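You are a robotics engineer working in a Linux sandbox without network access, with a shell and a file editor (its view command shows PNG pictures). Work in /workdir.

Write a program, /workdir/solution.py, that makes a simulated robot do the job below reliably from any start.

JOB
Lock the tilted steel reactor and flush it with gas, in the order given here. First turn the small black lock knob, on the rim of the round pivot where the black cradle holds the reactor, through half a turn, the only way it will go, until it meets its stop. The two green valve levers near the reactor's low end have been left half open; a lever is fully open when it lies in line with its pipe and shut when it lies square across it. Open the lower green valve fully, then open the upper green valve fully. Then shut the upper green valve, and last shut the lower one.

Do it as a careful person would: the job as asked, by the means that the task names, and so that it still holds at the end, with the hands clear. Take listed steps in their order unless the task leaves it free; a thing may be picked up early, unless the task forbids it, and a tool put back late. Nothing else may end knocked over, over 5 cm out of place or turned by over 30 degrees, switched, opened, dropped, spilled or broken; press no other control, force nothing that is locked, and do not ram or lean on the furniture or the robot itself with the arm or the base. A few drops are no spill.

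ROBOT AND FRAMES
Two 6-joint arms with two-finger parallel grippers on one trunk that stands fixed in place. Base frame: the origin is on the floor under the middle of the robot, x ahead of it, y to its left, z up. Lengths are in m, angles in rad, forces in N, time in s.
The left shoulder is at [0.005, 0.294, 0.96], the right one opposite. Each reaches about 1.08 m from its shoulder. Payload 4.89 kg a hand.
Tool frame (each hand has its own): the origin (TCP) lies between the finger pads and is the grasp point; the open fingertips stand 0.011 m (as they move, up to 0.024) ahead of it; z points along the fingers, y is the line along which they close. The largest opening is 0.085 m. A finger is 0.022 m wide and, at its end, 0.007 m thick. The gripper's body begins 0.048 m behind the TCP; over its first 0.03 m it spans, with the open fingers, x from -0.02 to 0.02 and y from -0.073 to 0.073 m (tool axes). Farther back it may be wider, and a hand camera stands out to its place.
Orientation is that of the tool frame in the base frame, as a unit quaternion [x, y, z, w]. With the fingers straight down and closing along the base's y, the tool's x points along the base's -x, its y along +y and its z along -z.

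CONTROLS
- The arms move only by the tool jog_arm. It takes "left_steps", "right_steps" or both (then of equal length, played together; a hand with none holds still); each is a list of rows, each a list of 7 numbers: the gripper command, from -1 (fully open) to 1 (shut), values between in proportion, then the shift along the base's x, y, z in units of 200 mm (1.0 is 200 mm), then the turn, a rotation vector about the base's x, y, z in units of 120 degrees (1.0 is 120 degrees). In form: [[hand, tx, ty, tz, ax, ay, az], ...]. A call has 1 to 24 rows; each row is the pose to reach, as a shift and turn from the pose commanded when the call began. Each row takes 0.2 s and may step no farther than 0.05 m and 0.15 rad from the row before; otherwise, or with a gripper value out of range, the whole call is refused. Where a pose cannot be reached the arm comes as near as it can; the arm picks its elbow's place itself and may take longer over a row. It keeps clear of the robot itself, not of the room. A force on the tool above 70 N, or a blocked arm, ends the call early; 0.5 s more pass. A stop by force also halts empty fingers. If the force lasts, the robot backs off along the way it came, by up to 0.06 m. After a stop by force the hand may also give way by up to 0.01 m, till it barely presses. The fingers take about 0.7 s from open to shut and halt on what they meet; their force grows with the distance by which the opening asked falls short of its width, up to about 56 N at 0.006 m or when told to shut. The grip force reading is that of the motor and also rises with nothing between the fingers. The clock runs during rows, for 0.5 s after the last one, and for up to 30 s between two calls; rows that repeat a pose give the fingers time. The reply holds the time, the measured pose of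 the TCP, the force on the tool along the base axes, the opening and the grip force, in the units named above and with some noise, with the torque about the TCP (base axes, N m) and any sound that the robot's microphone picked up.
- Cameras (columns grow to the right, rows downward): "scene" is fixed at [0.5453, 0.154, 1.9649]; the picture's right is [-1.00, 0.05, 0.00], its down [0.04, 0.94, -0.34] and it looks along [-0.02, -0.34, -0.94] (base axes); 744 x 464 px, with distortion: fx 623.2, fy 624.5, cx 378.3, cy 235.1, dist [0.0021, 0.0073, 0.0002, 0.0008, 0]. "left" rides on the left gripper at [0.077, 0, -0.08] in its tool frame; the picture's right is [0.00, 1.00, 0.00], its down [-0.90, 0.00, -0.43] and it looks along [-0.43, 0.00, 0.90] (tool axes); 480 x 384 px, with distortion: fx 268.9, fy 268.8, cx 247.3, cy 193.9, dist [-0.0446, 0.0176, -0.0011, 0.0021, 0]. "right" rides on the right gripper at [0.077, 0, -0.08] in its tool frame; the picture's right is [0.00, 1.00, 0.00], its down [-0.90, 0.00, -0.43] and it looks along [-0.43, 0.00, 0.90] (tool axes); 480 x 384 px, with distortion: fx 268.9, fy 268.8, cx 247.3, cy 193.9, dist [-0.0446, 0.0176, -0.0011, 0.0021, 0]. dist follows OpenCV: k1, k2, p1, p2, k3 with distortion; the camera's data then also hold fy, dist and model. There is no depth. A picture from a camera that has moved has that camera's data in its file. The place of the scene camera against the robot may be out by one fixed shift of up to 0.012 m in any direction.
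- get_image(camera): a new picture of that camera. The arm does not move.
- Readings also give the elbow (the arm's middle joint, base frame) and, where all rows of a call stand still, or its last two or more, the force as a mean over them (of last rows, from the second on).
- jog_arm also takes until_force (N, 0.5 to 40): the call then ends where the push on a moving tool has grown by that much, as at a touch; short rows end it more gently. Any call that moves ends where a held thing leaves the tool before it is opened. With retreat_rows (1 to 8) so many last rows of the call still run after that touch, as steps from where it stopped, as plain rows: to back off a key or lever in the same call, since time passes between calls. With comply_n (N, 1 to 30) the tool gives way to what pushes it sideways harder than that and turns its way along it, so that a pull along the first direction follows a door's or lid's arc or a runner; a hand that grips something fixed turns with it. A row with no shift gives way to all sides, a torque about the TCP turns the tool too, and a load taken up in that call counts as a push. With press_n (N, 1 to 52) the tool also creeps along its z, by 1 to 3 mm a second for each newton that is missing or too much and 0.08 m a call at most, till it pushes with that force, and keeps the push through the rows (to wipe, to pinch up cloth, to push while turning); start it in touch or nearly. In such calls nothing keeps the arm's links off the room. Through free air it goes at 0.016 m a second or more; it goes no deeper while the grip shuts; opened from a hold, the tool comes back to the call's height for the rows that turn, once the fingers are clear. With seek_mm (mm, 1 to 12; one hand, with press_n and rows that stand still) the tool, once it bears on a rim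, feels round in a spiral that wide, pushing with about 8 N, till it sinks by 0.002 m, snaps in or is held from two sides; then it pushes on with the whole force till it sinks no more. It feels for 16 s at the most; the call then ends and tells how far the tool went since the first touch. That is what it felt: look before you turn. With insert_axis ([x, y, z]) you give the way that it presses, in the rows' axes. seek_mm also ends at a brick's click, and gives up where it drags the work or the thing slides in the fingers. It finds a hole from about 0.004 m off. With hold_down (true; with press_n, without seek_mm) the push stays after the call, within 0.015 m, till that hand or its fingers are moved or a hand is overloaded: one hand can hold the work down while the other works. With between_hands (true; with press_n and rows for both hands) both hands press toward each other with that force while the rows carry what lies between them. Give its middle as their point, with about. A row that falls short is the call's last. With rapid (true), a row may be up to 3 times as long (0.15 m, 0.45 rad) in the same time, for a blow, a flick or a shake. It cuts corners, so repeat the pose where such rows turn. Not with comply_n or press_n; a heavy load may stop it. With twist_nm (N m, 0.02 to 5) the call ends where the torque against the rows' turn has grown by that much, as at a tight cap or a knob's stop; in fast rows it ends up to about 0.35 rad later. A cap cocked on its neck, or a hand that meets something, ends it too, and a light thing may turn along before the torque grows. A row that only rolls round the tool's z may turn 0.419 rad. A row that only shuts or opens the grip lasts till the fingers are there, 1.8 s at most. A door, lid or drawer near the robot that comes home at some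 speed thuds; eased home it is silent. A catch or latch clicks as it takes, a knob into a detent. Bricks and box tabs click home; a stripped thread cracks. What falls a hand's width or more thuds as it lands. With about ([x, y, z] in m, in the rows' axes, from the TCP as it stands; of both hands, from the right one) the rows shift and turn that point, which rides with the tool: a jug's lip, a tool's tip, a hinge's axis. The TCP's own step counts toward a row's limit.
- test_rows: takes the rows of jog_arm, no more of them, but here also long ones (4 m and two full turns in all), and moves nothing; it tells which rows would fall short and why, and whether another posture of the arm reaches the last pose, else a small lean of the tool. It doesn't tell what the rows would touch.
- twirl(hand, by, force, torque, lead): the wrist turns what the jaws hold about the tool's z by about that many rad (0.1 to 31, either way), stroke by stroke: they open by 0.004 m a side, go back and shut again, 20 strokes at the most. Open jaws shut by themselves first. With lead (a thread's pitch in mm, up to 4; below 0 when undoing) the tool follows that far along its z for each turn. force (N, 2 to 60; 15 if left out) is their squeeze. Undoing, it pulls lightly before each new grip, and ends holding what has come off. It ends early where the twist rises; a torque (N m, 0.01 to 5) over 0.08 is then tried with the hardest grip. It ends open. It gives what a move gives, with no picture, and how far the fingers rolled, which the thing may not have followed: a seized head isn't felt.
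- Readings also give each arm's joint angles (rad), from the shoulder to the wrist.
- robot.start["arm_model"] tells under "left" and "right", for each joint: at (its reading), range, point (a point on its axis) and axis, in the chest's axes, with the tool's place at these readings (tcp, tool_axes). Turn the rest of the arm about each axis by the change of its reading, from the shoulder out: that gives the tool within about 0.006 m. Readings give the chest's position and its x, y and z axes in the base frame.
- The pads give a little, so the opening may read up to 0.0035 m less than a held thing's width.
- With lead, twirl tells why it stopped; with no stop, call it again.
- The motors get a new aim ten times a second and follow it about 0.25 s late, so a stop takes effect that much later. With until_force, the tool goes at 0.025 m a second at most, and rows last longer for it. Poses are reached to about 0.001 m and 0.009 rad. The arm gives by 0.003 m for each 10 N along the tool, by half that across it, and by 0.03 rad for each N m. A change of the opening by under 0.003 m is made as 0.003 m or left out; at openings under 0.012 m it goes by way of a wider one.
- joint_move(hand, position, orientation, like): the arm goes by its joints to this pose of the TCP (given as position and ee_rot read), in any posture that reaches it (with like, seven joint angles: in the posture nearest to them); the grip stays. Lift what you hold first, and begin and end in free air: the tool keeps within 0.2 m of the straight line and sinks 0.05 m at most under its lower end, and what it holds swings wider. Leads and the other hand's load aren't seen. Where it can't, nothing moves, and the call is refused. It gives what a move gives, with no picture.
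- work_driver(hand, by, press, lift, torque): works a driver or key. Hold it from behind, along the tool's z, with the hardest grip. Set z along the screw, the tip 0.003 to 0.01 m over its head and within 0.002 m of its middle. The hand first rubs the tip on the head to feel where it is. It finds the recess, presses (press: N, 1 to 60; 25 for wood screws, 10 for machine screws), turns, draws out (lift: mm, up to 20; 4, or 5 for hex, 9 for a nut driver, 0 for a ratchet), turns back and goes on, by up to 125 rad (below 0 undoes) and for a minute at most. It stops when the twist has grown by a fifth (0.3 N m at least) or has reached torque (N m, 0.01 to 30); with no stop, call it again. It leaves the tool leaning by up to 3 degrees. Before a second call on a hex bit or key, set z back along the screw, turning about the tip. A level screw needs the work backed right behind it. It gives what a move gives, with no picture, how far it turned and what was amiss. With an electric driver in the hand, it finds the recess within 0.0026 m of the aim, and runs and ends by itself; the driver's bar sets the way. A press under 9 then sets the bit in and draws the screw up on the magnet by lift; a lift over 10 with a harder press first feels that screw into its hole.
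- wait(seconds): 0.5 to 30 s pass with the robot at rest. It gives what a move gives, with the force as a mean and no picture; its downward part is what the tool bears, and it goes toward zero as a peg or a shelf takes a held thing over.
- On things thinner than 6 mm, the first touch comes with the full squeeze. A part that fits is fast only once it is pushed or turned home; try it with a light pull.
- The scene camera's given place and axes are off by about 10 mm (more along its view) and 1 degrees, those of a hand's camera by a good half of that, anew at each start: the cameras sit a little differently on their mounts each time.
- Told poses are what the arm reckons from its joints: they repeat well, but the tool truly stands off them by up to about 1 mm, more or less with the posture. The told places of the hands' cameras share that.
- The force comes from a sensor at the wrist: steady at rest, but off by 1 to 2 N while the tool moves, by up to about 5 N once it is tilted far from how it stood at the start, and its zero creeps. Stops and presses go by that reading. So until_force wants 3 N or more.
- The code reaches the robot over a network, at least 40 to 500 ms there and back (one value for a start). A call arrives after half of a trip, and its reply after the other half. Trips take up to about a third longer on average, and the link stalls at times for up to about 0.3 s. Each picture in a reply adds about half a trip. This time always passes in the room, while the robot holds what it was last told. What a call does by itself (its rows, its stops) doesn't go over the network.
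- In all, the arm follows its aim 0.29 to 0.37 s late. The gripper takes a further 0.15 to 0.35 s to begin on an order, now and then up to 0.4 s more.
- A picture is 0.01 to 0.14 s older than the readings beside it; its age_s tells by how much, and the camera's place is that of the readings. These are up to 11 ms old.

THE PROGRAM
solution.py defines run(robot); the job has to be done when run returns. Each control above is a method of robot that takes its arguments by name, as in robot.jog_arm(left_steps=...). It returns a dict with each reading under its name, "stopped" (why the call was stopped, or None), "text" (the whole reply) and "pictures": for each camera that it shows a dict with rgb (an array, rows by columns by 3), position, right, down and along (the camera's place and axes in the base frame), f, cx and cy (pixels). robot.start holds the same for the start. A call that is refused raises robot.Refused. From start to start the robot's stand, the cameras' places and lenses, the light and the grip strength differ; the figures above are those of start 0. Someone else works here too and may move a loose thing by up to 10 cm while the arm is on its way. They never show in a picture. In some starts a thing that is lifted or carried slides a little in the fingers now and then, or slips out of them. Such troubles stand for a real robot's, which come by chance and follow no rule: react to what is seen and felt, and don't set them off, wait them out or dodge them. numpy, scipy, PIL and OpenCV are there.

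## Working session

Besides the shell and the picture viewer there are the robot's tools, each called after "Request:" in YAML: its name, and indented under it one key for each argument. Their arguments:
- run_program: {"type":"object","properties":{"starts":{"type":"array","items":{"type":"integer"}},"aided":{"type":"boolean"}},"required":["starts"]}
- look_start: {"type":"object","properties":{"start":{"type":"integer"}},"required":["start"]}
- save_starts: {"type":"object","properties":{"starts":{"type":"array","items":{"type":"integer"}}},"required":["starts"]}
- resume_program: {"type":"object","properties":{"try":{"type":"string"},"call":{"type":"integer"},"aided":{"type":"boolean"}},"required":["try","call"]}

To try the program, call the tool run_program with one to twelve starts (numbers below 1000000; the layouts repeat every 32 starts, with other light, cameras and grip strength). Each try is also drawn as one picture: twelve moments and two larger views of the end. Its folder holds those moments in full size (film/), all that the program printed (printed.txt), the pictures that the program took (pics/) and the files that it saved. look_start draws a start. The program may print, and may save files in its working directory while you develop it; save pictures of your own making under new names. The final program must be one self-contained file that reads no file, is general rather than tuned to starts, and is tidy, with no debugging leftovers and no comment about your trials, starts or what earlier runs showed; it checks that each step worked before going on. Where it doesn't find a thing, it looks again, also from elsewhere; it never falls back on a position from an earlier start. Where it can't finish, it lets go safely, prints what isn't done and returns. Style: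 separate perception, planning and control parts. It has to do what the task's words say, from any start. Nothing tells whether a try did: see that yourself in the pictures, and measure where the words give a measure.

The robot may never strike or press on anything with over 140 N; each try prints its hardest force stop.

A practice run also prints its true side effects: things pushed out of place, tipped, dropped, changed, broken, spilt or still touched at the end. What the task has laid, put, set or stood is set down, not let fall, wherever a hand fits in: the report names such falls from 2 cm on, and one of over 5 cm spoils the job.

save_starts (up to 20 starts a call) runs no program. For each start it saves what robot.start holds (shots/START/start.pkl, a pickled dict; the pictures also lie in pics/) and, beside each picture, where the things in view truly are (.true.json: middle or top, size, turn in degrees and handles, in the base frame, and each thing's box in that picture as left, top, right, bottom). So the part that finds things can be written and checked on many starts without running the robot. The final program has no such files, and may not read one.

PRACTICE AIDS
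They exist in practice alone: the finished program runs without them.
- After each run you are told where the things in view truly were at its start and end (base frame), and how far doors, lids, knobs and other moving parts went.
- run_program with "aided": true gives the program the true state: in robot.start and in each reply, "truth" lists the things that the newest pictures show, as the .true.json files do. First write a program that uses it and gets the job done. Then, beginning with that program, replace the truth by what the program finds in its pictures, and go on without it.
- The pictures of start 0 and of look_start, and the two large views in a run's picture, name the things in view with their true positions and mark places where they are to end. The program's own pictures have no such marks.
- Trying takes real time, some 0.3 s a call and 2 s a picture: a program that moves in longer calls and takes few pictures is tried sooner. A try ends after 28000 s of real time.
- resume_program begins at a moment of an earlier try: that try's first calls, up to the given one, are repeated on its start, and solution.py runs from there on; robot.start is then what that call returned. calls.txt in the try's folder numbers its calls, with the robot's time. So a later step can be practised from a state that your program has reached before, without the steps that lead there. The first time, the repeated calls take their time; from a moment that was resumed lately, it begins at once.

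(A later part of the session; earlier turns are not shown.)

Request:
run_program:
  starts: [0,1,2]
  aided: true

```text
start 0: the program ran to its end; ended at 339 s after 174 calls; force stops 0; side effects: none; picture: runs/012_start0/film.png
truly, at the start (base frame, m): tilt lock knob middle [0.641, -0.136, 1.234], turned to 180.0 degrees (shut 0.0, open 180.0); lower green vent valve middle [0.709, 0.014, 1.117], turned to 45.0 degrees (shut 0.0, open 90.0); upper green gas valve middle [0.694, -0.044, 1.205], turned to 45.0 degrees (shut 0.0, open 90.0); cream water tube middle [0.629, 0.238, 1.261]; blue gas tube middle [0.681, 0.211, 1.418]; white water tube middle [0.68, 0.22, 1.269]; white sensor tube middle [0.662, -0.099, 1.298]; transmitter cable middle [0.69, -0.139, 1.288]; thin white tube middle [0.705, 0.145, 1.219]; red mains switch middle [0.697, 0.319, 1.246], turned to 0.0 degrees (shut 0.0, open 90.0); black sensor cable middle [0.668, -0.119, 1.165]; black mains lead middle [0.74, 0.144, 1.225]; grey data cable middle [0.722, 0.138, 1.15]; white pump hose middle [0.612, 0.482, 1.311]; level pump switch middle [0.716, 0.32, 1.172], turned to -12.0 degrees (shut -12.0, open 12.0)
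truly, at the end (base frame, m): tilt lock knob middle [0.641, -0.136, 1.234], turned to -0.0 degrees (shut 0.0, open 180.0); lower green vent valve middle [0.712, 0.023, 1.116], turned to 0.0 degrees (shut 0.0, open 90.0); upper green gas valve middle [0.693, -0.048, 1.198], turned to -0.0 degrees (shut 0.0, open 90.0); grey data cable middle [0.722, 0.137, 1.15]; thin white tube middle [0.705, 0.145, 1.219]; black sensor cable middle [0.677, -0.112, 1.164]; blue vent tube middle [0.678, 0.126, 0.918]; cream water tube middle [0.629, 0.238, 1.261]; black mains lead middle [0.74, 0.144, 1.225]; white water tube middle [0.68, 0.22, 1.269]; white thermocouple wire middle [0.598, -0.188, 1.011]; white sensor tube middle [0.668, -0.099, 1.298]; white signal wire middle [0.713, 0.027, 0.897]; flow meter cable middle [0.687, -0.185, 1.054]; black pump cable middle [0.622, 0.044, 0.812]; black manifold cable middle [0.717, 0.044, 0.861]
truly, parts that move: tilt lock knob turns from 0 (shut) to 180 (open) degrees: 180 at the start, -0 to 180 on the way, -0 at the end; lower green vent valve turns from 0 (shut) to 90 (open) degrees: 45 at the start, -0 to 90 on the way, 0 at the end; upper green gas valve turns from 0 (shut) to 90 (open) degrees: 45 at the start, -0 to 90 on the way, -0 at the end; red mains switch turns from 0 (shut) to 90 (open) degrees: 0 at the start, 0 to 0 on the way, 0 at the end; level pump switch turns from -12 (shut) to 12 (open) degrees: -12 at the start, -12 to -12 on the way, -12 at the end; level pump cover turns from 0 (shut) to 100 (open) degrees: 0 at the start, 0 to 0 on the way, 0 at the end; level pump rotor turns from 0 (shut) to 360 (open) degrees: 0 at the start, 0 to 0 on the way, 0 at the end; carbon dioxide float slides from 0 (shut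) to 75 (open) mm: -0 at the start, -0 to -0 on the way, -0 at the end
yaw-15.5 ti[  0.2  -0.4 -28.2] lo[  0.6   1.5 -28.6] up[  0.9   1.2 -28.9]  k56.6(56.3) k4.5(2.6) k1.7(0.4) k0.8(-0.0) k0.6(-0.0) k1.4(-0.0) l46(45.0) l93(90.0) u43(45.0) u89(90.0) u89(90.0) u-2(-0.0) l93(90.0) l-1(0.0)

start 1: the program ran to its end; ended at 259 s after 126 calls; force stops 0; side effects: none; picture: runs/012_start1/film.png
truly, at the start (base frame, m): tilt lock knob middle [0.591, -0.086, 1.234], turned to 180.0 degrees (shut 0.0, open 180.0); lower green vent valve middle [0.659, 0.064, 1.117], turned to 45.0 degrees (shut 0.0, open 90.0); upper green gas valve middle [0.644, 0.006, 1.205], turned to 45.0 degrees (shut 0.0, open 90.0); white sensor tube middle [0.612, -0.049, 1.298]; cream water tube middle [0.579, 0.288, 1.261]; transmitter cable middle [0.64, -0.089, 1.288]; blue gas tube middle [0.631, 0.261, 1.418]; white water tube middle [0.63, 0.27, 1.269]; thin white tube middle [0.655, 0.195, 1.219]; black sensor cable middle [0.618, -0.069, 1.165]; black mains lead middle [0.69, 0.194, 1.225]; grey data cable middle [0.672, 0.188, 1.15]; red mains switch middle [0.647, 0.369, 1.246], turned to 0.0 degrees (shut 0.0, open 90.0); white thermocouple wire middle [0.547, -0.139, 1.011]; flow meter cable middle [0.634, -0.139, 1.055]; steel reactor middle [0.761, -0.196, 1.256], turned to -2.9 degrees (shut -4.0, open 8.0)
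truly, at the end (base frame, m): tilt lock knob middle [0.591, -0.086, 1.234], turned to -0.0 degrees (shut 0.0, open 180.0); lower green vent valve middle [0.658, 0.057, 1.112], turned to 90.0 degrees (shut 0.0, open 90.0); upper green gas valve middle [0.644, 0.006, 1.205], turned to 45.0 degrees (shut 0.0, open 90.0); grey data cable middle [0.672, 0.187, 1.15]; thin white tube middle [0.655, 0.195, 1.219]; cream water tube middle [0.579, 0.288, 1.261]; black mains lead middle [0.69, 0.194, 1.225]; white water tube middle [0.63, 0.27, 1.269]; black sensor cable middle [0.625, -0.061, 1.164]; blue vent tube middle [0.628, 0.176, 0.918]; level pump cover middle [0.626, 0.373, 1.101], turned to 0.0 degrees (shut 0.0, open 100.0); level pump rotor middle [0.635, 0.372, 1.1], turned to 0.0 degrees (shut 0.0, open 360.0); white sensor tube middle [0.615, -0.049, 1.298]; level pump switch middle [0.666, 0.37, 1.172], turned to -12.0 degrees (shut -12.0, open 12.0); white signal wire middle [0.663, 0.077, 0.897]; red mains switch middle [0.647, 0.369, 1.246], turned to 0.0 degrees (shut 0.0, open 90.0)
truly, parts that move: tilt lock knob turns from 0 (shut) to 180 (open) degrees: 180 at the start, -0 to 180 on the way, -0 at the end; lower green vent valve turns from 0 (shut) to 90 (open) degrees: 45 at the start, 45 to 90 on the way, 90 at the end; upper green gas valve turns from 0 (shut) to 90 (open) degrees: 45 at the start, 45 to 45 on the way, 45 at the end; red mains switch turns from 0 (shut) to 90 (open) degrees: 0 at the start, 0 to 0 on the way, 0 at the end; steel reactor turns from -4 (shut) to 8 (open) degrees: -2.9 at the start, -2.9 to -2.9 on the way, -2.9 at the end; level pump switch turns from -12 (shut) to 12 (open) degrees: -12 at the start, -12 to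 -12 on the way, -12 at the end; level pump cover turns from 0 (shut) to 100 (open) degrees: 0 at the start, 0 to 0 on the way, 0 at the end; level pump rotor turns from 0 (shut) to 360 (open) degrees: 0 at the start, 0 to 0 on the way, 0 at the end
yaw-14.4 ti[ -2.4   0.4 -28.4] lo[ -3.7  -0.5 -27.4] up[ -1.3   0.7 -26.5]  k56.1(55.9) k2.7(3.0) k2.3(1.2) k0.0(0.3) k0.1(-0.0) l49(45.0)
Stopped: the lower lever could not be seen.
Not done: open the lower green valve; open the upper green valve; let the gas flow; shut the upper green valve; shut the lower green valve.

start 2: the program ran to its end; ended at 249 s after 126 calls; force stops 0; side effects: none; picture: runs/012_start2/film.png
truly, at the start (base frame, m): tilt lock knob middle [0.641, -0.086, 1.234], turned to 180.0 degrees (shut 0.0, open 180.0); lower green vent valve middle [0.709, 0.064, 1.117], turned to 45.0 degrees (shut 0.0, open 90.0); upper green gas valve middle [0.694, 0.006, 1.205], turned to 45.0 degrees (shut 0.0, open 90.0); cream water tube middle [0.629, 0.288, 1.261]; blue gas tube middle [0.681, 0.261, 1.418]; white sensor tube middle [0.662, -0.049, 1.298]; white water tube middle [0.68, 0.27, 1.269]; transmitter cable middle [0.69, -0.089, 1.288]; thin white tube middle [0.705, 0.195, 1.219]; black sensor cable middle [0.668, -0.069, 1.165]; black mains lead middle [0.74, 0.194, 1.225]; grey data cable middle [0.722, 0.188, 1.15]
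truly, at the end (base frame, m): tilt lock knob middle [0.641, -0.086, 1.234], turned to -0.0 degrees (shut 0.0, open 180.0); lower green vent valve middle [0.708, 0.057, 1.112], turned to 90.0 degrees (shut 0.0, open 90.0); upper green gas valve middle [0.694, 0.006, 1.205], turned to 45.0 degrees (shut 0.0, open 90.0); grey data cable middle [0.722, 0.187, 1.15]; thin white tube middle [0.705, 0.195, 1.219]; cream water tube middle [0.629, 0.288, 1.261]; black mains lead middle [0.74, 0.194, 1.225]; white water tube middle [0.68, 0.27, 1.269]; black sensor cable middle [0.675, -0.061, 1.164]; blue vent tube middle [0.678, 0.176, 0.918]; white sensor tube middle [0.665, -0.049, 1.298]; white signal wire middle [0.713, 0.076, 0.897]; white thermocouple wire middle [0.597, -0.139, 1.011]; transmitter cable middle [0.69, -0.089, 1.288]; flow meter cable middle [0.685, -0.139, 1.054]; black manifold cable middle [0.717, 0.094, 0.861]
truly, parts that move: tilt lock knob turns from 0 (shut) to 180 (open) degrees: 180 at the start, -0 to 180 on the way, -0 at the end; lower green vent valve turns from 0 (shut) to 90 (open) degrees: 45 at the start, 45 to 90 on the way, 90 at the end; upper green gas valve turns from 0 (shut) to 90 (open) degrees: 45 at the start, 45 to 45 on the way, 45 at the end; carbon dioxide float slides from 0 (shut) to 75 (open) mm: -0 at the start, -0 to -0 on the way, -0 at the end; red mains switch turns from 0 (shut) to 90 (open) degrees: 0 at the start, 0 to 0 on the way, 0 at the end; sampler ring pin slides from 0 (shut) to 14 (open) mm: -0 at the start, -0 to -0 on the way, -0 at the end; steel reactor turns from -4 (shut) to 8 (open) degrees: -2.9 at the start, -2.9 to -2.9 on the way, -2.9 at the end; red vent line lever turns from 0 (shut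) to 80 (open) degrees: 0 at the start, 0 to 0 on the way, 0 at the end
yaw-14.7 ti[  1.    0.4 -26.4] lo[  1.6   2.4 -27.8] up[  2.4   0.7 -27.3]  k56.0(56.1) k2.8(2.4) k0.6(0.4) k0.4(-0.0) k-0.0(-0.0) l49(45.0)
Stopped: the lower lever could not be seen.
Not done: open the lower green valve; open the upper green valve; let the gas flow; shut the upper green valve; shut the lower green valve.
```

```bash
cd /workdir && cat dev/main.py
```

```text
"""Lock the tilted reactor, then flush it by working its two green gas valves.

The left hand does the work, with its camera on top so that it stays above the
hanging cables.  Angles on the reactor's front count anticlockwise from the right,
as seen from the robot.
"""

import copy
from dataclasses import dataclass
from itertools import combinations, product

import cv2
import numpy as np
from scipy.ndimage import map_coordinates
from scipy.optimize import least_squares, minimize
from scipy.spatial.transform import Rotation

UP = np.array([0.0, 0.0, 1.0])
DEG = np.pi / 180

# The five-lobed lock knob and the tapered valve levers, in m.
KNOB_LOBES = 5
KNOB_LOBE_RING = 0.0111
KNOB_LOBE_RADIUS = 0.0044
KNOB_CORE_RADIUS = 0.0108
KNOB_WIDTH = 0.030
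KNOB_PERIOD = 2 * np.pi / KNOB_LOBES
KNOB_TRAVEL = 180 * DEG
LEVER_WIDTH = 0.021
LEVER_THICKNESS = 0.009
LEVER_HEEL = 0.0125
LEVER_STAND_OFF = 0.026
LEVER_HALF_TRAVEL = 45 * DEG


class JobError(Exception):
    """A step could not be done or could not be confirmed."""


def wrap(angle, period=2 * np.pi):
    return (angle + period / 2) % period - period / 2


def units(angles):
    return np.stack([np.cos(angles), np.sin(angles)], axis=-1)


class Front:
    """Upright frame of a face: flat (right, up) coordinates and an inward depth."""

    def __init__(self, yaw):
        self.yaw = yaw
        self.inward = np.array([np.cos(yaw), np.sin(yaw), 0.0])
        self.axes = np.array([np.cross(self.inward, UP), UP])

    def flat(self, points):
        return points @ self.axes.T

    def depth(self, points):
        return points @ self.inward

    def place(self, flat, depth):
        return flat @ self.axes + depth * self.inward

    def direction(self, angle):
        return units(angle) @ self.axes


@dataclass
class Knob:
    face: np.ndarray  # middle of its front face
    phase: float  # direction of one of its lobes


@dataclass
class Lever:
    hub: np.ndarray  # on its axis, halfway through its thickness
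    angle: float  # direction of its tip when first seen
    extents: np.ndarray  # its reach from the hub along each of OUTLINE_ANGLES, then


@dataclass
class Valve:
    name: str
    lever: Lever
    open_angle: float
    shut_angle: float


# ---------------------------------------------------------------------------
# Perception
# ---------------------------------------------------------------------------

OUTLINE_ANGLES = np.arange(360) * DEG
FIT_ANGLES = OUTLINE_ANGLES[::15]


class View:
    """One picture, with the camera's lens and place."""

    def __init__(self, picture):
        self.rgb = np.asarray(picture["rgb"], np.float32)
        self.shade = np.log(self.rgb.mean(axis=2) + 12)
        self.focal = np.array([picture["f"], picture.get("fy", picture["f"])], float)
        self.middle = np.array([picture["cx"], picture["cy"]], float)
        self.dist = np.array(picture.get("dist", np.zeros(5)), float)
        axes = np.column_stack([picture["right"], picture["down"], picture["along"]])
        self.told = np.array(picture["position"], float), Rotation.from_matrix(axes).as_matrix()
        self.position, self.axes = self.told
        self.green = [self.sight_lines(outline) for outline in green_outlines(self.rgb)]

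    def corrected(self, mount_error):
        """The same view with the camera shifted and turned on its mount."""
        view = copy.copy(self)
        position, axes = self.told
        view.position = position + axes @ mount_error[:3]
        view.axes = axes @ Rotation.from_rotvec(mount_error[3:]).as_matrix()
        return view

    def sight_lines(self, pixels):
        """Directions of the pixels in the camera's own axes."""
        lens = np.eye(3)
        lens[[0, 1], [0, 1]], lens[:2, 2] = self.focal, self.middle
        ideal = cv2.undistortPoints(pixels.reshape(-1, 1, 2), lens, self.dist).reshape(-1, 2)
        return np.column_stack([ideal, np.ones(len(ideal))])

    def project(self, points):
        local = (points - self.position) @ self.axes
        x, y = np.moveaxis(local[..., :2] / np.maximum(local[..., 2:], 0.01), -1, 0)
        k1, k2, p1, p2, k3 = self.dist
        r2 = x * x + y * y
        radial = 1 + r2 * (k1 + r2 * (k2 + r2 * k3))
        bent = [x * radial + 2 * p1 * x * y + p2 * (r2 + 2 * x * x),
                y * radial + 2 * p2 * x * y + p1 * (r2 + 2 * y * y)]
        return np.stack(bent, axis=-1) * self.focal + self.middle

    def on_plane(self, lines, front, depth):
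        """Flat coordinates at which the sight lines reach that depth."""
        rays = lines @ self.axes.T
        run = (depth - front.depth(self.position)) / front.depth(rays)
        return front.flat(self.position + rays * run[:, None])

    def sample(self, image, points):
        """The image at a grid of points; NaN where they lie outside the picture."""
        pixels = self.project(points).astype(np.float32)
        return cv2.remap(image, pixels, None, cv2.INTER_LINEAR, borderValue=(np.nan,) * 3)

    def green_near(self, point, within):
        """The green outline that lies nearest to the point, or None."""
        local = (point - self.position) @ self.axes
        if local[2] <= 0 or not self.green:
            return None
        misses = [np.linalg.norm(outline_middle(lines) * local[2] - local) for lines in self.green]
        best = int(np.argmin(misses))
        return self.green[best] if misses[best] < within else None


def green_outlines(rgb):
    """Convex outlines, in pixels, of the green patches that lie wholly in the picture."""
    red, green, blue = cv2.split(cv2.GaussianBlur(rgb, (0, 0), 0.6))
    greenness = (green - np.maximum(red, blue)) / (green + 25)
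    count, labels, boxes, _ = cv2.connectedComponentsWithStats((greenness > 0.07).astype(np.uint8))
    zoom, margin, outlines = 4, 3, []
    for label in range(1, count):
        left, top, width, height, area = boxes[label] + [-margin, -margin, 2 * margin, 2 * margin, 0]
        if area < 40 or min(left, top) < 0 or left + width > rgb.shape[1] or top + height > rgb.shape[0]:
            continue
        window = np.s_[top:top + height, left:left + width]
        own = labels[window] == label
        level = np.percentile(greenness[window][own], 75)
        if level < 0.11:
            continue
        patch = greenness[window] * cv2.dilate(own.astype(np.uint8), np.ones((3, 3)))
        mask = cv2.resize(patch, None, fx=zoom, fy=zoom) > 0.3 * level
        contours, _ = cv2.findContours(mask.astype(np.uint8), cv2.RETR_EXTERNAL, cv2.CHAIN_APPROX_SIMPLE)
        hull = cv2.convexHull(max(contours, key=cv2.contourArea)).reshape(-1, 2)
        outlines.append((hull + 0.5) / zoom - 0.5 + [left, top])
    return outlines


def outline_middle(lines):
    moments = cv2.moments((1000 * lines[:, :2]).astype(np.float32))
    return np.array([moments["m10"], moments["m01"], 1000 * moments["m00"]]) / (1000 * moments["m00"])


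def triangulate(sightings):
    """The point nearest to the rays through these (view, outline) pairs, and the worst miss."""
    across, origins = [], []
    for view, lines in sightings:
        ray = view.axes @ outline_middle(lines)
        across.append(np.eye(3) - np.outer(ray, ray) / (ray @ ray))
        origins.append(view.position)
    pulls = sum(matrix @ origin for matrix, origin in zip(across, origins))
    point = np.linalg.lstsq(sum(across), pulls, rcond=None)[0]
    return point, max(np.linalg.norm(matrix @ (point - origin)) for matrix, origin in zip(across, origins))


def lever_sized(view, lines, point):
    distance = (point - view.position) @ view.axes[:, 2]
    width, length = sorted(cv2.minAreaRect((distance * lines[:, :2]).astype(np.float32))[1])
    return 0.1 < distance < 0.9 and 0.010 < width < 0.035 and 0.028 < length < 0.075


def spot_levers(views):
    """Rough middles of the lower and the upper lever, or None."""
    candidates = []
    for first, second in combinations(views, 2):
        if np.linalg.norm(first.position - second.position) < 0.05:
            continue
        for one, other in product(first.green, second.green):
            point, miss = triangulate([(first, one), (second, other)])
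            seen = [(view, view.green_near(point, 0.012)) for view in views]
            seen = [(view, lines) for view, lines in seen if lines is not None and lever_sized(view, lines, point)]
            if miss < 0.008 and len(seen) >= 3:
                candidates.append((len(seen), *triangulate(seen)))
    points = [point for _, point, _ in sorted(candidates, key=lambda found: (-found[0], found[2]))]
    for pair in combinations(points, 2):
        lower, upper = sorted(pair, key=lambda point: point[2])
        gap = upper - lower
        if gap[2] > 0.02 and np.hypot(*gap[:2]) > 0.02 and np.linalg.norm(gap) < 0.25:
            return lower, upper
    return None


def front_through(lower, upper):
    """The upright face in which both levers lie."""
    gap = upper - lower
    return Front(wrap(np.arctan2(gap[0], -gap[1]), np.pi))


def lever_extents(view, lines, front, depth, angles):
    """How far a lever reaches along each direction, less what its flanks add in this view."""
    flat = view.on_plane(lines, front, depth)
    slant = (flat.mean(axis=0) - front.flat(view.position)) / (depth - front.depth(view.position))
    return (units(angles) @ flat.T).max(axis=1) - LEVER_THICKNESS / 2 * abs(units(angles) @ slant)


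def calibrate(views, middles):
    """Fit the camera's mount error and the levers' plane so that all views agree on their outlines.

    Returns the mount error, the front and the two levers, or None if the views do not suffice.
    """
    sightings = [[(index, view.green_near(middle, 0.02)) for index, view in enumerate(views)] for middle in middles]
    sightings = [[(index, lines) for index, lines in seen if lines is not None] for seen in sightings]
    if min(map(len, sightings)) < 5:
        return None
    rough, anchor = front_through(*middles), np.mean(middles, axis=0)

    def geometry(values):
        front = Front(rough.yaw + values[6])
        return [view.corrected(values[:6]) for view in views], front, front.depth(anchor) + values[7]

    def extents(values, angles):
        fitted, front, depth = geometry(values)
        return [np.array([lever_extents(fitted[index], lines, front, depth, angles) for index, lines in seen])
                for seen in sightings]

    def residuals(values, weights):
        spread = [(table - np.average(table, axis=0, weights=weight)) * np.sqrt(weight)
                  for table, weight in zip(extents(values, FIT_ANGLES), weights)]
        return np.concatenate([np.vstack(spread).ravel() / 0.001, values[:3] / 0.005, values[3:6] / 0.01])

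    values = np.zeros(8)
    weights = [np.ones((len(seen), len(FIT_ANGLES))) for seen in sightings]
    for tolerance in (0.003, 0.0015, 0.0008, 0.0005, 0.0005):
        values = least_squares(residuals, values, x_scale=0.01, args=(weights,)).x
        misfits = [table - np.median(table, axis=0) for table in extents(values, FIT_ANGLES)]
        weights = [1 / (1 + (misfit / tolerance) ** 2) for misfit in misfits]
    if np.median(abs(np.vstack(misfits))) > 0.0007 or np.linalg.norm(values[:3]) > 0.025:
        return None
    _, front, depth = geometry(values)
    levers = [shape_lever(np.median(table, axis=0), front, depth) for table in extents(values, OUTLINE_ANGLES)]
    return None if None in levers else (values[:6], front, levers)


def flat_grid(middle, half, pitch):
    steps = np.arange(-round(half / pitch), round(half / pitch) + 1) * pitch
    return np.stack(np.meshgrid(steps, steps), axis=-1) + middle


def shape_lever(extents, front, depth):
    """The lever with this outline: it tapers to its tip and turns near its broad end."""
    directions = units(OUTLINE_ANGLES)
    points = flat_grid(2 * extents @ directions / len(extents), 0.04, 0.0004).reshape(-1, 2)
    for direction, extent in zip(directions, extents):
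        points = points[points @ direction <= extent + 0.0002]
    if len(points) < 2000:
        return None
    middle = points.mean(axis=0)
    axis = np.linalg.eigh(np.cov(points.T))[1][:, 1]
    along = (points - middle) @ axis
    if along.max() < -along.min():
        axis, along = -axis, -along
    if not 0.04 < np.ptp(along) < 0.065:
        return None
    hub = middle + axis * (along.min() + LEVER_HEEL)
    return Lever(front.place(hub, depth), np.arctan2(axis[1], axis[0]), extents - directions @ hub)


def lever_angle(view, front, lever):
    """The direction in which the lever points now, or None if it does not show clearly."""
    lines = view.green_near(lever.hub, 0.025)
    if lines is None:
        return None
    directions = units(OUTLINE_ANGLES)
    seen = lever_extents(view, lines, front, front.depth(lever.hub), OUTLINE_ANGLES)
    seen -= directions @ front.flat(lever.hub)
    turns = np.arange(-70, 71)
    misfits = seen - np.array([np.roll(lever.extents, turn) for turn in turns])
    basis = np.column_stack([directions, np.ones(len(directions))])
    costs = abs(misfits - misfits @ basis @ np.linalg.pinv(basis)).mean(axis=1)
    best = int(np.argmin(costs))
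    return lever.angle + turns[best] * DEG if costs[best] < 0.0008 else None


def pipe_angle(views, front, lever):
    """The direction from a valve to the end of the blue tube on its pipe, or None."""
    offsets = flat_grid(np.zeros(2), 0.055, 0.001)
    points = front.place(offsets + front.flat(lever.hub), front.depth(lever.hub) + LEVER_STAND_OFF)
    votes = np.zeros(offsets.shape[:2])
    for view in views:
        red, green, blue = cv2.split(view.sample(view.rgb, points))
        votes += (blue - red > 0.2 * blue + 10) & (blue > green)
    tube = offsets[votes >= max(3, 0.45 * len(views))]
    if len(tube) < 20:
        return None
    end = tube[np.argsort(np.linalg.norm(tube, axis=1))[:20]].mean(axis=0)
    return np.arctan2(end[1], end[0])


def edge_field(views, points):
    """Mean edge direction over the views on a flat grid, as complex numbers of twice the angle."""
    total = np.zeros(points.shape[:2], np.complex64)
    for view in views:
        down, across = np.gradient(cv2.GaussianBlur(view.sample(view.shade, points), (0, 0), 0.8))
        slope = np.nan_to_num(across + 1j * down)
        total += slope ** 2 / (abs(slope) ** 2 + 0.03 ** 2)
    return total / len(views)


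def edge_match(field, template):
    return (cv2.filter2D(field.real, -1, template.real, borderType=cv2.BORDER_CONSTANT)
            + cv2.filter2D(field.imag, -1, template.imag, borderType=cv2.BORDER_CONSTANT))


def find_pivot(views, front, near):
    """The middle of the concentric rings on the cradle's round pivot, or None."""
    pitch = 0.001
    offsets = flat_grid(np.zeros(2), 0.04, pitch) @ np.array([1, 1j])
    radius = np.maximum(abs(offsets), pitch)
    template = (radius > 0.008) * (radius < 0.04) * (offsets / radius) ** 2 / radius
    template /= abs(template).sum()
    grid, best = flat_grid(front.flat(near), 0.25, pitch), (0.0, None)
< truncated lines 355-451 >
...(0.03, 1.30, -5, 0), (0.07, 1.21, -10, 0),
                (-0.08, 1.27, -25, 0), (0.20, 1.24, -25, 0), (0.12, 1.24, 15, 0),
                (0.0, 1.38, 0, 15), (0.10, 1.38, -35, 0), (0.20, 1.33, 5, 10)]
# Looks at a part: pan and dip off the front's normal, and the camera's side, in degrees.
SURVEY_LOOKS = [(0, 0, 90), (0, 8, 180), (0, 28, 235), (-17, 5, 120), (0, 22, 90), (0, 17, 0), (8, 28, -45)]
SPARE_SURVEY_LOOKS = [(0, 25, 30), (10, 12, 90), (-10, 20, 150), (-15, 20, 200), (0, 10, 60)]
KNOB_LOOKS = [(0, 0, 20), (0, 0, 90), (0, 0, 160)]
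SPARE_KNOB_LOOKS = [(0, 12, 200), (0, 12, 125), (0, 12, 55), (0, 12, -20)]
LEVER_LOOKS = [(0, 0, 90), (0, 12, 130), (0, 15, 50), (-12, 10, 90)]


@dataclass
class Pose:
    position: np.ndarray
    rotation: Rotation


def tool_rotation(yaw, dip, camera_side):
    """The fingers point along yaw and down by dip; the camera stands out to that side."""
    pointing = Rotation.from_euler("ZY", [yaw, np.pi / 2 + dip])
    return pointing * Rotation.from_euler("z", 1.5 * np.pi - camera_side)


def search_pose(y, z, pan, dip):
    return Pose(np.array([SEARCH_X, y, z]), tool_rotation(pan * DEG, dip * DEG, CAMERA_ON_TOP))


def look_poses(front, target, distance, looks):
    rotations = [tool_rotation(front.yaw + pan * DEG, dip * DEG, side * DEG) for pan, dip, side in looks]
    return [Pose(target - distance * rotation.apply([0, 0, 1]), rotation) for rotation in rotations]


def knob_grasp(front, knob, camera_side):
    return Pose(knob.face + (KNOB_BITE - FINGER_REACH) * front.inward, tool_rotation(front.yaw, 0, camera_side))


def lever_grasp(front, lever, angle):
    """The jaws lie along the lever's flanks, with the camera beyond its tip."""
    place = lever.hub + LEVER_GRIP_RADIUS * front.direction(angle) + (LEVER_BITE - FINGER_REACH) * front.inward
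    return Pose(place, tool_rotation(front.yaw, 0, angle))


def backed_off(pose, distance):
    return Pose(pose.position - distance * pose.rotation.apply([0, 0, 1]), pose.rotation)


def plan_valve(name, lever, pipe):
    """A half-open lever opens toward the line of its pipe and shuts away from it."""
    opening = np.sign(wrap(pipe - lever.angle, np.pi)) * LEVER_HALF_TRAVEL
    return Valve(name, lever, lever.angle + opening, lever.angle - opening)


# ---------------------------------------------------------------------------
# Control
# ---------------------------------------------------------------------------

class Arm:
    """One arm, moved in straight lines and arcs."""

    MAX_ROWS = 24
    SHIFT_UNIT = 0.2
    TURN_UNIT = 120 * DEG
    FULL_OPENING = 0.085

    def __init__(self, robot, side):
        self.robot, self.side = robot, side
        self.reading = robot.start
        self.aim = self.pose
        self.grip = -1.0

    def read(self, name):
        return np.array(self.reading[f"{self.side}_{name}"], float)

    @property
    def pose(self):
        return Pose(self.read("position"), Rotation.from_quat(self.read("ee_rot")))

    def is_at(self, pose, distance, angle):
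        return (np.linalg.norm(self.pose.position - pose.position) < distance
                and (self.pose.rotation * pose.rotation.inv()).magnitude() < angle)

    def picture(self):
        return self.robot.get_image(camera=self.side)["pictures"][self.side]

    def glide(self, shift=np.zeros(3), turn=np.zeros(3), centre=None, stride=0.04, sweep=0.13, hold=1, **guards):
        """Shift the tool and turn it about a centre. Returns whether it went all the way."""
        start = self.aim
        arm = np.zeros(3) if centre is None else start.position - centre
        count = int(max(1, np.ceil(np.linalg.norm(shift) / stride), np.ceil(np.linalg.norm(turn) / sweep)))
        shares = np.minimum(np.arange(1, count + hold + 1) / count, 1)
        done = 0.0
        for first in range(0, len(shares), self.MAX_ROWS):
            rows = []
            for share in shares[first:first + self.MAX_ROWS]:
                turned = Rotation.from_rotvec(turn * share)
                aim = Pose(start.position + shift * share + turned.apply(arm) - arm, turned * start.rotation)
                rows.append([self.grip, *((aim.position - self.aim.position) / self.SHIFT_UNIT).tolist(),
                             *(turn * (share - done) / self.TURN_UNIT).tolist()])
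            self.reading = self.robot.jog_arm(**{f"{self.side}_steps": rows}, **guards)
            if self.reading["stopped"]:
                self.aim = self.pose
                return False
            self.aim, done = aim, share
        return True

    def move_to(self, pose, **options):
        """Go there in a straight line with the hand empty. Returns whether it arrived."""
        turn = (pose.rotation * self.aim.rotation.inv()).as_rotvec()
        unhindered = self.glide(pose.position - self.aim.position, turn, **options)
        if not self.is_at(pose, 0.002, 0.02):
            self.aim = self.pose
        return unhindered and self.is_at(pose, 0.004, 0.04)

    def change_posture(self, pose, like):
        self.reading = self.robot.joint_move(hand=self.side, position=pose.position.tolist(),
                                             orientation=pose.rotation.as_quat().tolist(), like=like)
        self.aim = self.pose

    def roll(self, angle, **options):
        return self.glide(turn=self.aim.rotation.apply([0, 0, angle]), **options)

    def set_opening(self, opening):
        self.grip = float(np.clip(1 - 2 * opening / self.FULL_OPENING, -1, 1))
        self.glide(hold=2)

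    def squeeze(self):
        """Shut the fingers with their full force and return the width of what they hold."""
        self.set_opening(0.0)
        return float(self.read("gripper_width"))


class Job:
    """The steps of the job, each confirmed by the hand's camera."""

    FLUSH_SECONDS = 3
    LEVER_TOLERANCE = 4 * DEG

    def __init__(self, robot):
        self.robot = robot
        self.arm = Arm(robot, "left")
        self.mount_error = np.zeros(6)
        self.front = self.knob = self.lower = self.upper = None
        self.release_opening = None

    def steps(self):
        return [("find the valves and the lock knob", self.survey),
                ("lock the reactor", self.lock_reactor),
                ("open the lower green valve", lambda: self.set_valve(self.lower, self.lower.open_angle)),
                ("open the upper green valve", lambda: self.set_valve(self.upper, self.upper.open_angle)),
                ("let the gas flow", lambda: self.robot.wait(seconds=self.FLUSH_SECONDS)),
                ("shut the upper green valve", lambda: self.set_valve(self.upper, self.upper.shut_angle)),
                ("shut the lower green valve", lambda: self.set_valve(self.lower, self.lower.shut_angle))]

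    # Looking

    def travel(self, pose):
        """Move through free air, by way of the camera on top where the wrist has far to roll."""
        pointing = pose.rotation.apply([0, 0, 1])
        if (pose.rotation * self.arm.aim.rotation.inv()).magnitude() > 100 * DEG or self.rolls_under(pose):
            upright = tool_rotation(np.arctan2(pointing[1], pointing[0]), -np.arcsin(pointing[2]), CAMERA_ON_TOP)
            self.arm.move_to(Pose((self.arm.aim.position + pose.position) / 2, upright), hold=0)
        arrived = self.arm.move_to(pose)
        if self.arm.reading["stopped"]:
            raise JobError(f"the arm was stopped on its way ({self.arm.reading['stopped']})")
        return arrived

    def rolls_under(self, pose):
        sides = [rotation.apply([1, 0, 0]) for rotation in (self.arm.aim.rotation, pose.rotation)]
        return (sides[0] + sides[1])[2] < 0 and sides[0][1] * sides[1][1] < 0

    def look(self, pose):
        self.travel(pose)
        return View(self.arm.picture()).corrected(self.mount_error)

    def look_at(self, target, distance, looks):
        return [self.look(pose) for pose in look_poses(self.front, target, distance, looks)]

    def survey(self):
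        idle = Arm(self.robot, "right")
        idle.move_to(Pose(IDLE_HAND_PLACE, idle.aim.rotation))
        self.arm.change_posture(search_pose(*SEARCH_LOOKS[0]), CAMERA_ON_TOP_POSTURE)
        middles = self.search_levers()
        self.front = front_through(*middles)
        views = []
        for looks in (SURVEY_LOOKS, SPARE_SURVEY_LOOKS):
            views += self.look_at(middles[1], 0.16, looks)
            pivot = self.measure(views, middles)
            if pivot is not None:
                self.knob = self.locate_knob(pivot)
                return
        raise JobError("the valves, their pipes and the pivot could not all be made out")

    def search_levers(self):
        views = []
        for look in SEARCH_LOOKS:
            views.append(self.look(search_pose(*look)))
            middles = spot_levers(views)
            if middles is not None:
                return middles
        raise JobError("the two green levers were not found")

    def measure(self, views, middles):
        """Calibrate the camera and measure the valves. Returns the pivot, or None if a part is amiss."""
        fit = calibrate(views, middles)
        if fit is None:
            return None
        self.mount_error, self.front, levers = fit
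        views = [view.corrected(self.mount_error) for view in views]
        pipes = [pipe_angle(views, self.front, lever) for lever in levers]
        if None in pipes:
            return None
        self.lower, self.upper = map(plan_valve, ("lower", "upper"), levers, pipes)
        return find_pivot(views, self.front, self.upper.lever.hub)

    def locate_knob(self, pivot):
        views = []
        for looks in (KNOB_LOOKS, SPARE_KNOB_LOOKS):
            views += self.look_at(pivot, 0.12, looks)
            knob = find_knob(views, self.front, pivot)
            if knob is not None:
                close = self.look_at(knob.face, 0.08, KNOB_LOOKS[::-1])
                return refine_knob(views + close, self.front, knob)
        raise JobError("the lock knob was not found on the pivot's rim")

    def see_knob_turn(self, sense, least):
        """How far the knob has turned; its lobes tell that only within one period from least on."""
        views = []
        for looks in (KNOB_LOOKS, SPARE_KNOB_LOOKS):
            views += self.look_at(self.knob.face, 0.08, looks)
            phase = knob_phase(views, self.front, self.knob)
            if phase is not None:
                return least + (sense * (self.knob.phase - phase) - least) % KNOB_PERIOD
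        raise JobError("the lock knob's lobes could not be seen")

    def see_lever(self, valve):
        for pose in look_poses(self.front, valve.lever.hub, CLEARANCE + 0.015, LEVER_LOOKS):
            angle = lever_angle(self.look(pose), self.front, valve.lever)
            if angle is not None:
                return angle
        raise JobError(f"the {valve.name} lever could not be seen")

    # Taking hold and letting go

    def take_hold(self, grasp, width, clearance):
        """Slide the fingers over a part and grip it. Returns whether they hold it."""
        self.release_opening = None
        self.travel(backed_off(grasp, clearance))
        self.arm.set_opening(width + 0.013)
        self.release_opening = width + 0.013
        return (self.arm.move_to(backed_off(grasp, 0.06), stride=0.02, hold=0)
                and self.arm.move_to(grasp, until_force=15)
                and abs(self.arm.squeeze() - width) < 0.004)

    def let_go(self, clearance):
        """Open the fingers and draw them straight back."""
        if self.release_opening is None:
            return
        self.arm.set_opening(self.release_opening)
        self.arm.aim = self.arm.pose
        self.arm.move_to(backed_off(self.arm.aim, clearance), stride=0.02)
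        self.release_opening = None

    def withdraw(self):
        self.let_go(CLEARANCE)
        if self.front is not None:
            self.arm.glide(shift=-0.06 * self.front.inward)

    # The lock knob; sense is +1 for clockwise

    def lock_reactor(self):
        sense, left = self.start_knob(), []
        for _ in range(8):
            self.tighten_knob(sense)
            left.append(KNOB_TRAVEL - self.see_knob_turn(sense, KNOB_TRAVEL + 6 * DEG - KNOB_PERIOD))
            stays = len(left) > 3 and left[-3] - left[-1] < 0.2 * DEG
            if stays or (len(left) > 2 and left[-2] < 0.5 * DEG):
                break
        if left[-1] > 12 * DEG:
            raise JobError(f"the lock knob stays {left[-1] / DEG:.0f} degrees short of its stop")

    def start_knob(self):
        """Feel which way the knob goes, turn it through the easy part and return that sense."""
        probe, stroke = 20 * DEG, 125 * DEG
        for sense in (1, -1, 1):
            goes = (self.take_hold(knob_grasp(self.front, self.knob, CAMERA_ON_TOP), KNOB_WIDTH, 0.075)
                    and self.arm.roll(sense * probe, sweep=0.04, twist_nm=0.6)
                    and self.arm.roll(sense * (stroke - probe)))
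            self.let_go(0.075)
            if goes and abs(self.see_knob_turn(sense, stroke - KNOB_PERIOD / 2) - stroke) < 25 * DEG:
                return sense
        raise JobError("the lock knob does not turn")

    def tighten_knob(self, sense):
        """One long, brisk stroke: the knob stiffens near its stop, and there the pads ride over its lobes."""
        grasp = knob_grasp(self.front, self.knob, CAMERA_ON_TOP + sense * WRIST_SWING)
        if self.take_hold(grasp, KNOB_WIDTH, 0.075):
            self.arm.roll(sense * 2 * WRIST_SWING, sweep=0.41)
        self.let_go(0.075)

    # The valves

    def set_valve(self, valve, goal):
        angle = self.see_lever(valve)
        for attempt in range(3):
            if self.take_hold(lever_grasp(self.front, valve.lever, angle), LEVER_WIDTH, CLEARANCE):
                self.swing_to_stop(valve.lever, goal - angle, twist=0.4 + 0.3 * attempt)
            self.let_go(CLEARANCE)
            angle = self.see_lever(valve)
            if abs(angle - goal) <= self.LEVER_TOLERANCE:
                return
        raise JobError(f"the {valve.name} lever stays {abs(angle - goal) / DEG:.0f} degrees off its end")

    def swing_to_stop(self, lever, travel, twist):
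        """Swing the held lever nearly to its end, then creep on till the stop is felt."""
        axis = -np.sign(travel) * self.front.inward
        free = max(abs(travel) - 5 * DEG, 0.0)
        if self.arm.glide(turn=axis * free, centre=lever.hub, sweep=0.08, hold=0, twist_nm=1.8):
            self.arm.glide(turn=axis * (abs(travel) - free + 8 * DEG), centre=lever.hub, sweep=0.015, twist_nm=twist)


def run(robot):
    job = Job(robot)
    steps = job.steps()
    for index, (name, step) in enumerate(steps):
        try:
            step()
        except (JobError, robot.Refused) as trouble:
            print(f"Stopped: {trouble}.")
            print("Not done: " + "; ".join(name for name, _ in steps[index:]) + ".")
            break
        print(f"Done: {name}.")
    job.withdraw()
```

```bash
cd /workdir && cat dev/hook.py && cat dev/geo.py dev/mont.py && ls runs runs/012_start1 runs/012_start1/pics
```

```text
# ======== development wrapper ========
import pickle, time as _time
_run = run
LOG = []
class Spy:
    def __init__(s, r): s._r = r; s.truth = {}; s.pics = []
    def __getattr__(s, k):
        f = getattr(s._r, k)
        if k in ('start', 'Refused'): return f
        def g(**kw):
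            r = f(**kw)
            for t in r.get('truth') or []:
                if 'knob' in t['name'] or 'green' in t['name']: s.truth[t['name'][:2]] = t
            if k == 'get_image': s.pics.append(dict(pic=r['pictures']['left'], truth=dict(s.truth)))
            else: LOG.append(f"{r['time']} {k} { {a:b for a,b in kw.items() if 'steps' not in a and k!='joint_move'} } F{r['left_wrist_force']} T{r['left_wrist_torque']} w{r['left_gripper_width']} g{r['left_grip_force']} q6={r['left_joint angles'][-1]} {r['stopped'] or ''}")
            return r
        return g
def run(robot):
    spy = Spy(robot); out = []
    now = lambda k: spy.truth.get(k, {}).get('now')
    a, b, c = Job.see_knob_turn, Job.see_lever, Job.survey
    def skt(self, *x):
        v = a(self, *x); out.append(f"k{180-v/DEG:.1f}({now('ti')})"); return v
    def sl(self, valve):
        v = b(self, valve); out.append(f"{valve.name[0]}{90*(v-valve.shut_angle)/(valve.open_angle-valve.shut_angle):.0f}({now(valve.name[:2])})"); return v
    def sv(self):
        c(self); F = Front(-15*DEG); s = f"yaw{self.front.yaw/DEG:.1f} "
        if spy.truth:
            for k, p in (('ti', self.knob.face), ('lo', self.lower.lever.hub), ('up', self.upper.lever.hub)):
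                d = p - np.array(spy.truth[k]['pivot']); s += f"{k}{np.round(np.r_[F.flat(d), F.depth(d)]*1000,1)} "
        out.append(s)
    Job.see_knob_turn, Job.see_lever, Job.survey = skt, sl, sv
    import io, contextlib
    buf = io.StringIO()
    try:
        with contextlib.redirect_stdout(buf): _run(spy)
    finally:
        pickle.dump(spy.pics, open('pics.pkl', 'wb')); open('log.txt', 'w').write('\n'.join(LOG))
        print(' '.join(out)); print('\n'.join(l for l in buf.getvalue().split('\n') if not l.startswith('Done')).strip())
import numpy as np, pickle, glob, cv2
from scipy.spatial.transform import Rotation as Rot
from scipy.optimize import least_squares
np.set_printoptions(precision=4,suppress=True,linewidth=160)
n=np.array([np.cos(np.radians(15)),-np.sin(np.radians(15)),0]); up=np.array([0,0,1.]); rr=np.cross(n,up)
B=np.c_[rr,up,n]   # rig coords s,z,d
class Cam:
    def __init__(s,pic):
        s.rgb=np.asarray(pic['rgb']); s.p0=np.array(pic['position']); R=np.c_[pic['right'],pic['down'],pic['along']]
        s.R0=Rot.from_matrix(R).as_matrix(); s.K=np.array([[pic['f'],0,pic['cx']],[0,pic.get('fy',pic['f']),pic['cy']],[0,0,1]]); s.dist=np.array(pic['dist'],float)
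        s.set(np.zeros(6))
    def set(s,e):
        s.p=s.p0+s.R0@e[:3]; s.R=s.R0@Rot.from_rotvec(e[3:6]).as_matrix()
    def norm(s,uv): return cv2.undistortPoints(np.asarray(uv,float).reshape(-1,1,2),s.K,s.dist).reshape(-1,2)
    def pn(s,P):
        c=(np.asarray(P)-s.p)@s.R; return c[...,:2]/c[...,2:]
    def proj(s,P):
        q=s.pn(P); x,y=q[...,0],q[...,1]; r2=x*x+y*y; k1,k2,p1,p2,k3=s.dist
        a=1+k1*r2+k2*r2*r2
        return np.stack([s.K[0,0]*(x*a+2*p1*x*y+p2*(r2+2*x*x))+s.K[0,2], s.K[1,1]*(y*a+p1*(r2+2*y*y)+2*p2*x*y)+s.K[1,2]],-1)
    def rect(s,c,half,res):
        g=np.arange(-half,half+1e-9,res); X,Y=np.meshgrid(g,-g)
        uv=s.proj(c+X[...,None]*rr+Y[...,None]*up).astype(np.float32)
        return cv2.remap(s.rgb,uv[...,0],uv[...,1],cv2.INTER_CUBIC)
def load(d,pat='b*.pkl'): return [Cam(pickle.load(open(f,'rb'))['pic']) for f in sorted(glob.glob(d+'/'+pat))]
import sys
from PIL import Image
out,cols,sc=sys.argv[1],int(sys.argv[2]),float(sys.argv[3])
ims=[Image.open(f).convert('RGB') for f in sys.argv[4:]]
ims=[i.resize((int(i.width*sc),int(i.height*sc)),Image.LANCZOS) for i in ims]
w=max(i.width for i in ims);h=max(i.height for i in ims)
W=Image.new('RGB',(w*cols,h*((len(ims)+cols-1)//cols)))
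for k,i in enumerate(ims): W.paste(i,(w*(k%cols),h*(k//cols)))
W.save(out)
runs:
002_start1
003_start0
004_start0
005_start0
006_start0
007_start0
008_start0
009_start0
009_start1
009_start2
010_start2
011_start0
012_start0
012_start1
012_start2

runs/012_start1:
calls.txt
film
film.png
log.txt
pics
pics.pkl
printed.txt
solution.py

runs/012_start1/pics:
000_left.json
000_left.png
000_right.json
000_right.png
000_scene.json
000_scene.png
005_left.json
005_left.png
007_left.json
007_left.png
010_left.json
010_left.png
012_left.json
012_left.png
015_left.json
015_left.png
017_left.json
017_left.png
021_left.json
021_left.png
023_left.json
023_left.png
026_left.json
026_left.png
028_left.json
028_left.png
031_left.json
031_left.png
033_left.json
033_left.png
036_left.json
036_left.png
038_left.json
038_left.png
041_left.json
041_left.png
043_left.json
043_left.png
058_left.json
058_left.png
061_left.json
061_left.png
063_left.json
063_left.png
077_left.json
077_left.png
079_left.json
079_left.png
082_left.json
082_left.png
094_left.json
094_left.png
097_left.json
097_left.png
099_left.json
099_left.png
111_left.json
111_left.png
114_left.json
114_left.png
116_left.json
116_left.png
128_left.json
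128_left.png
130_left.json
130_left.png
133_left.json
133_left.png
135_left.json
135_left.png
148_left.json
148_left.png
150_left.json
150_left.png
152_left.json
152_left.png
154_left.json
154_left.png
```

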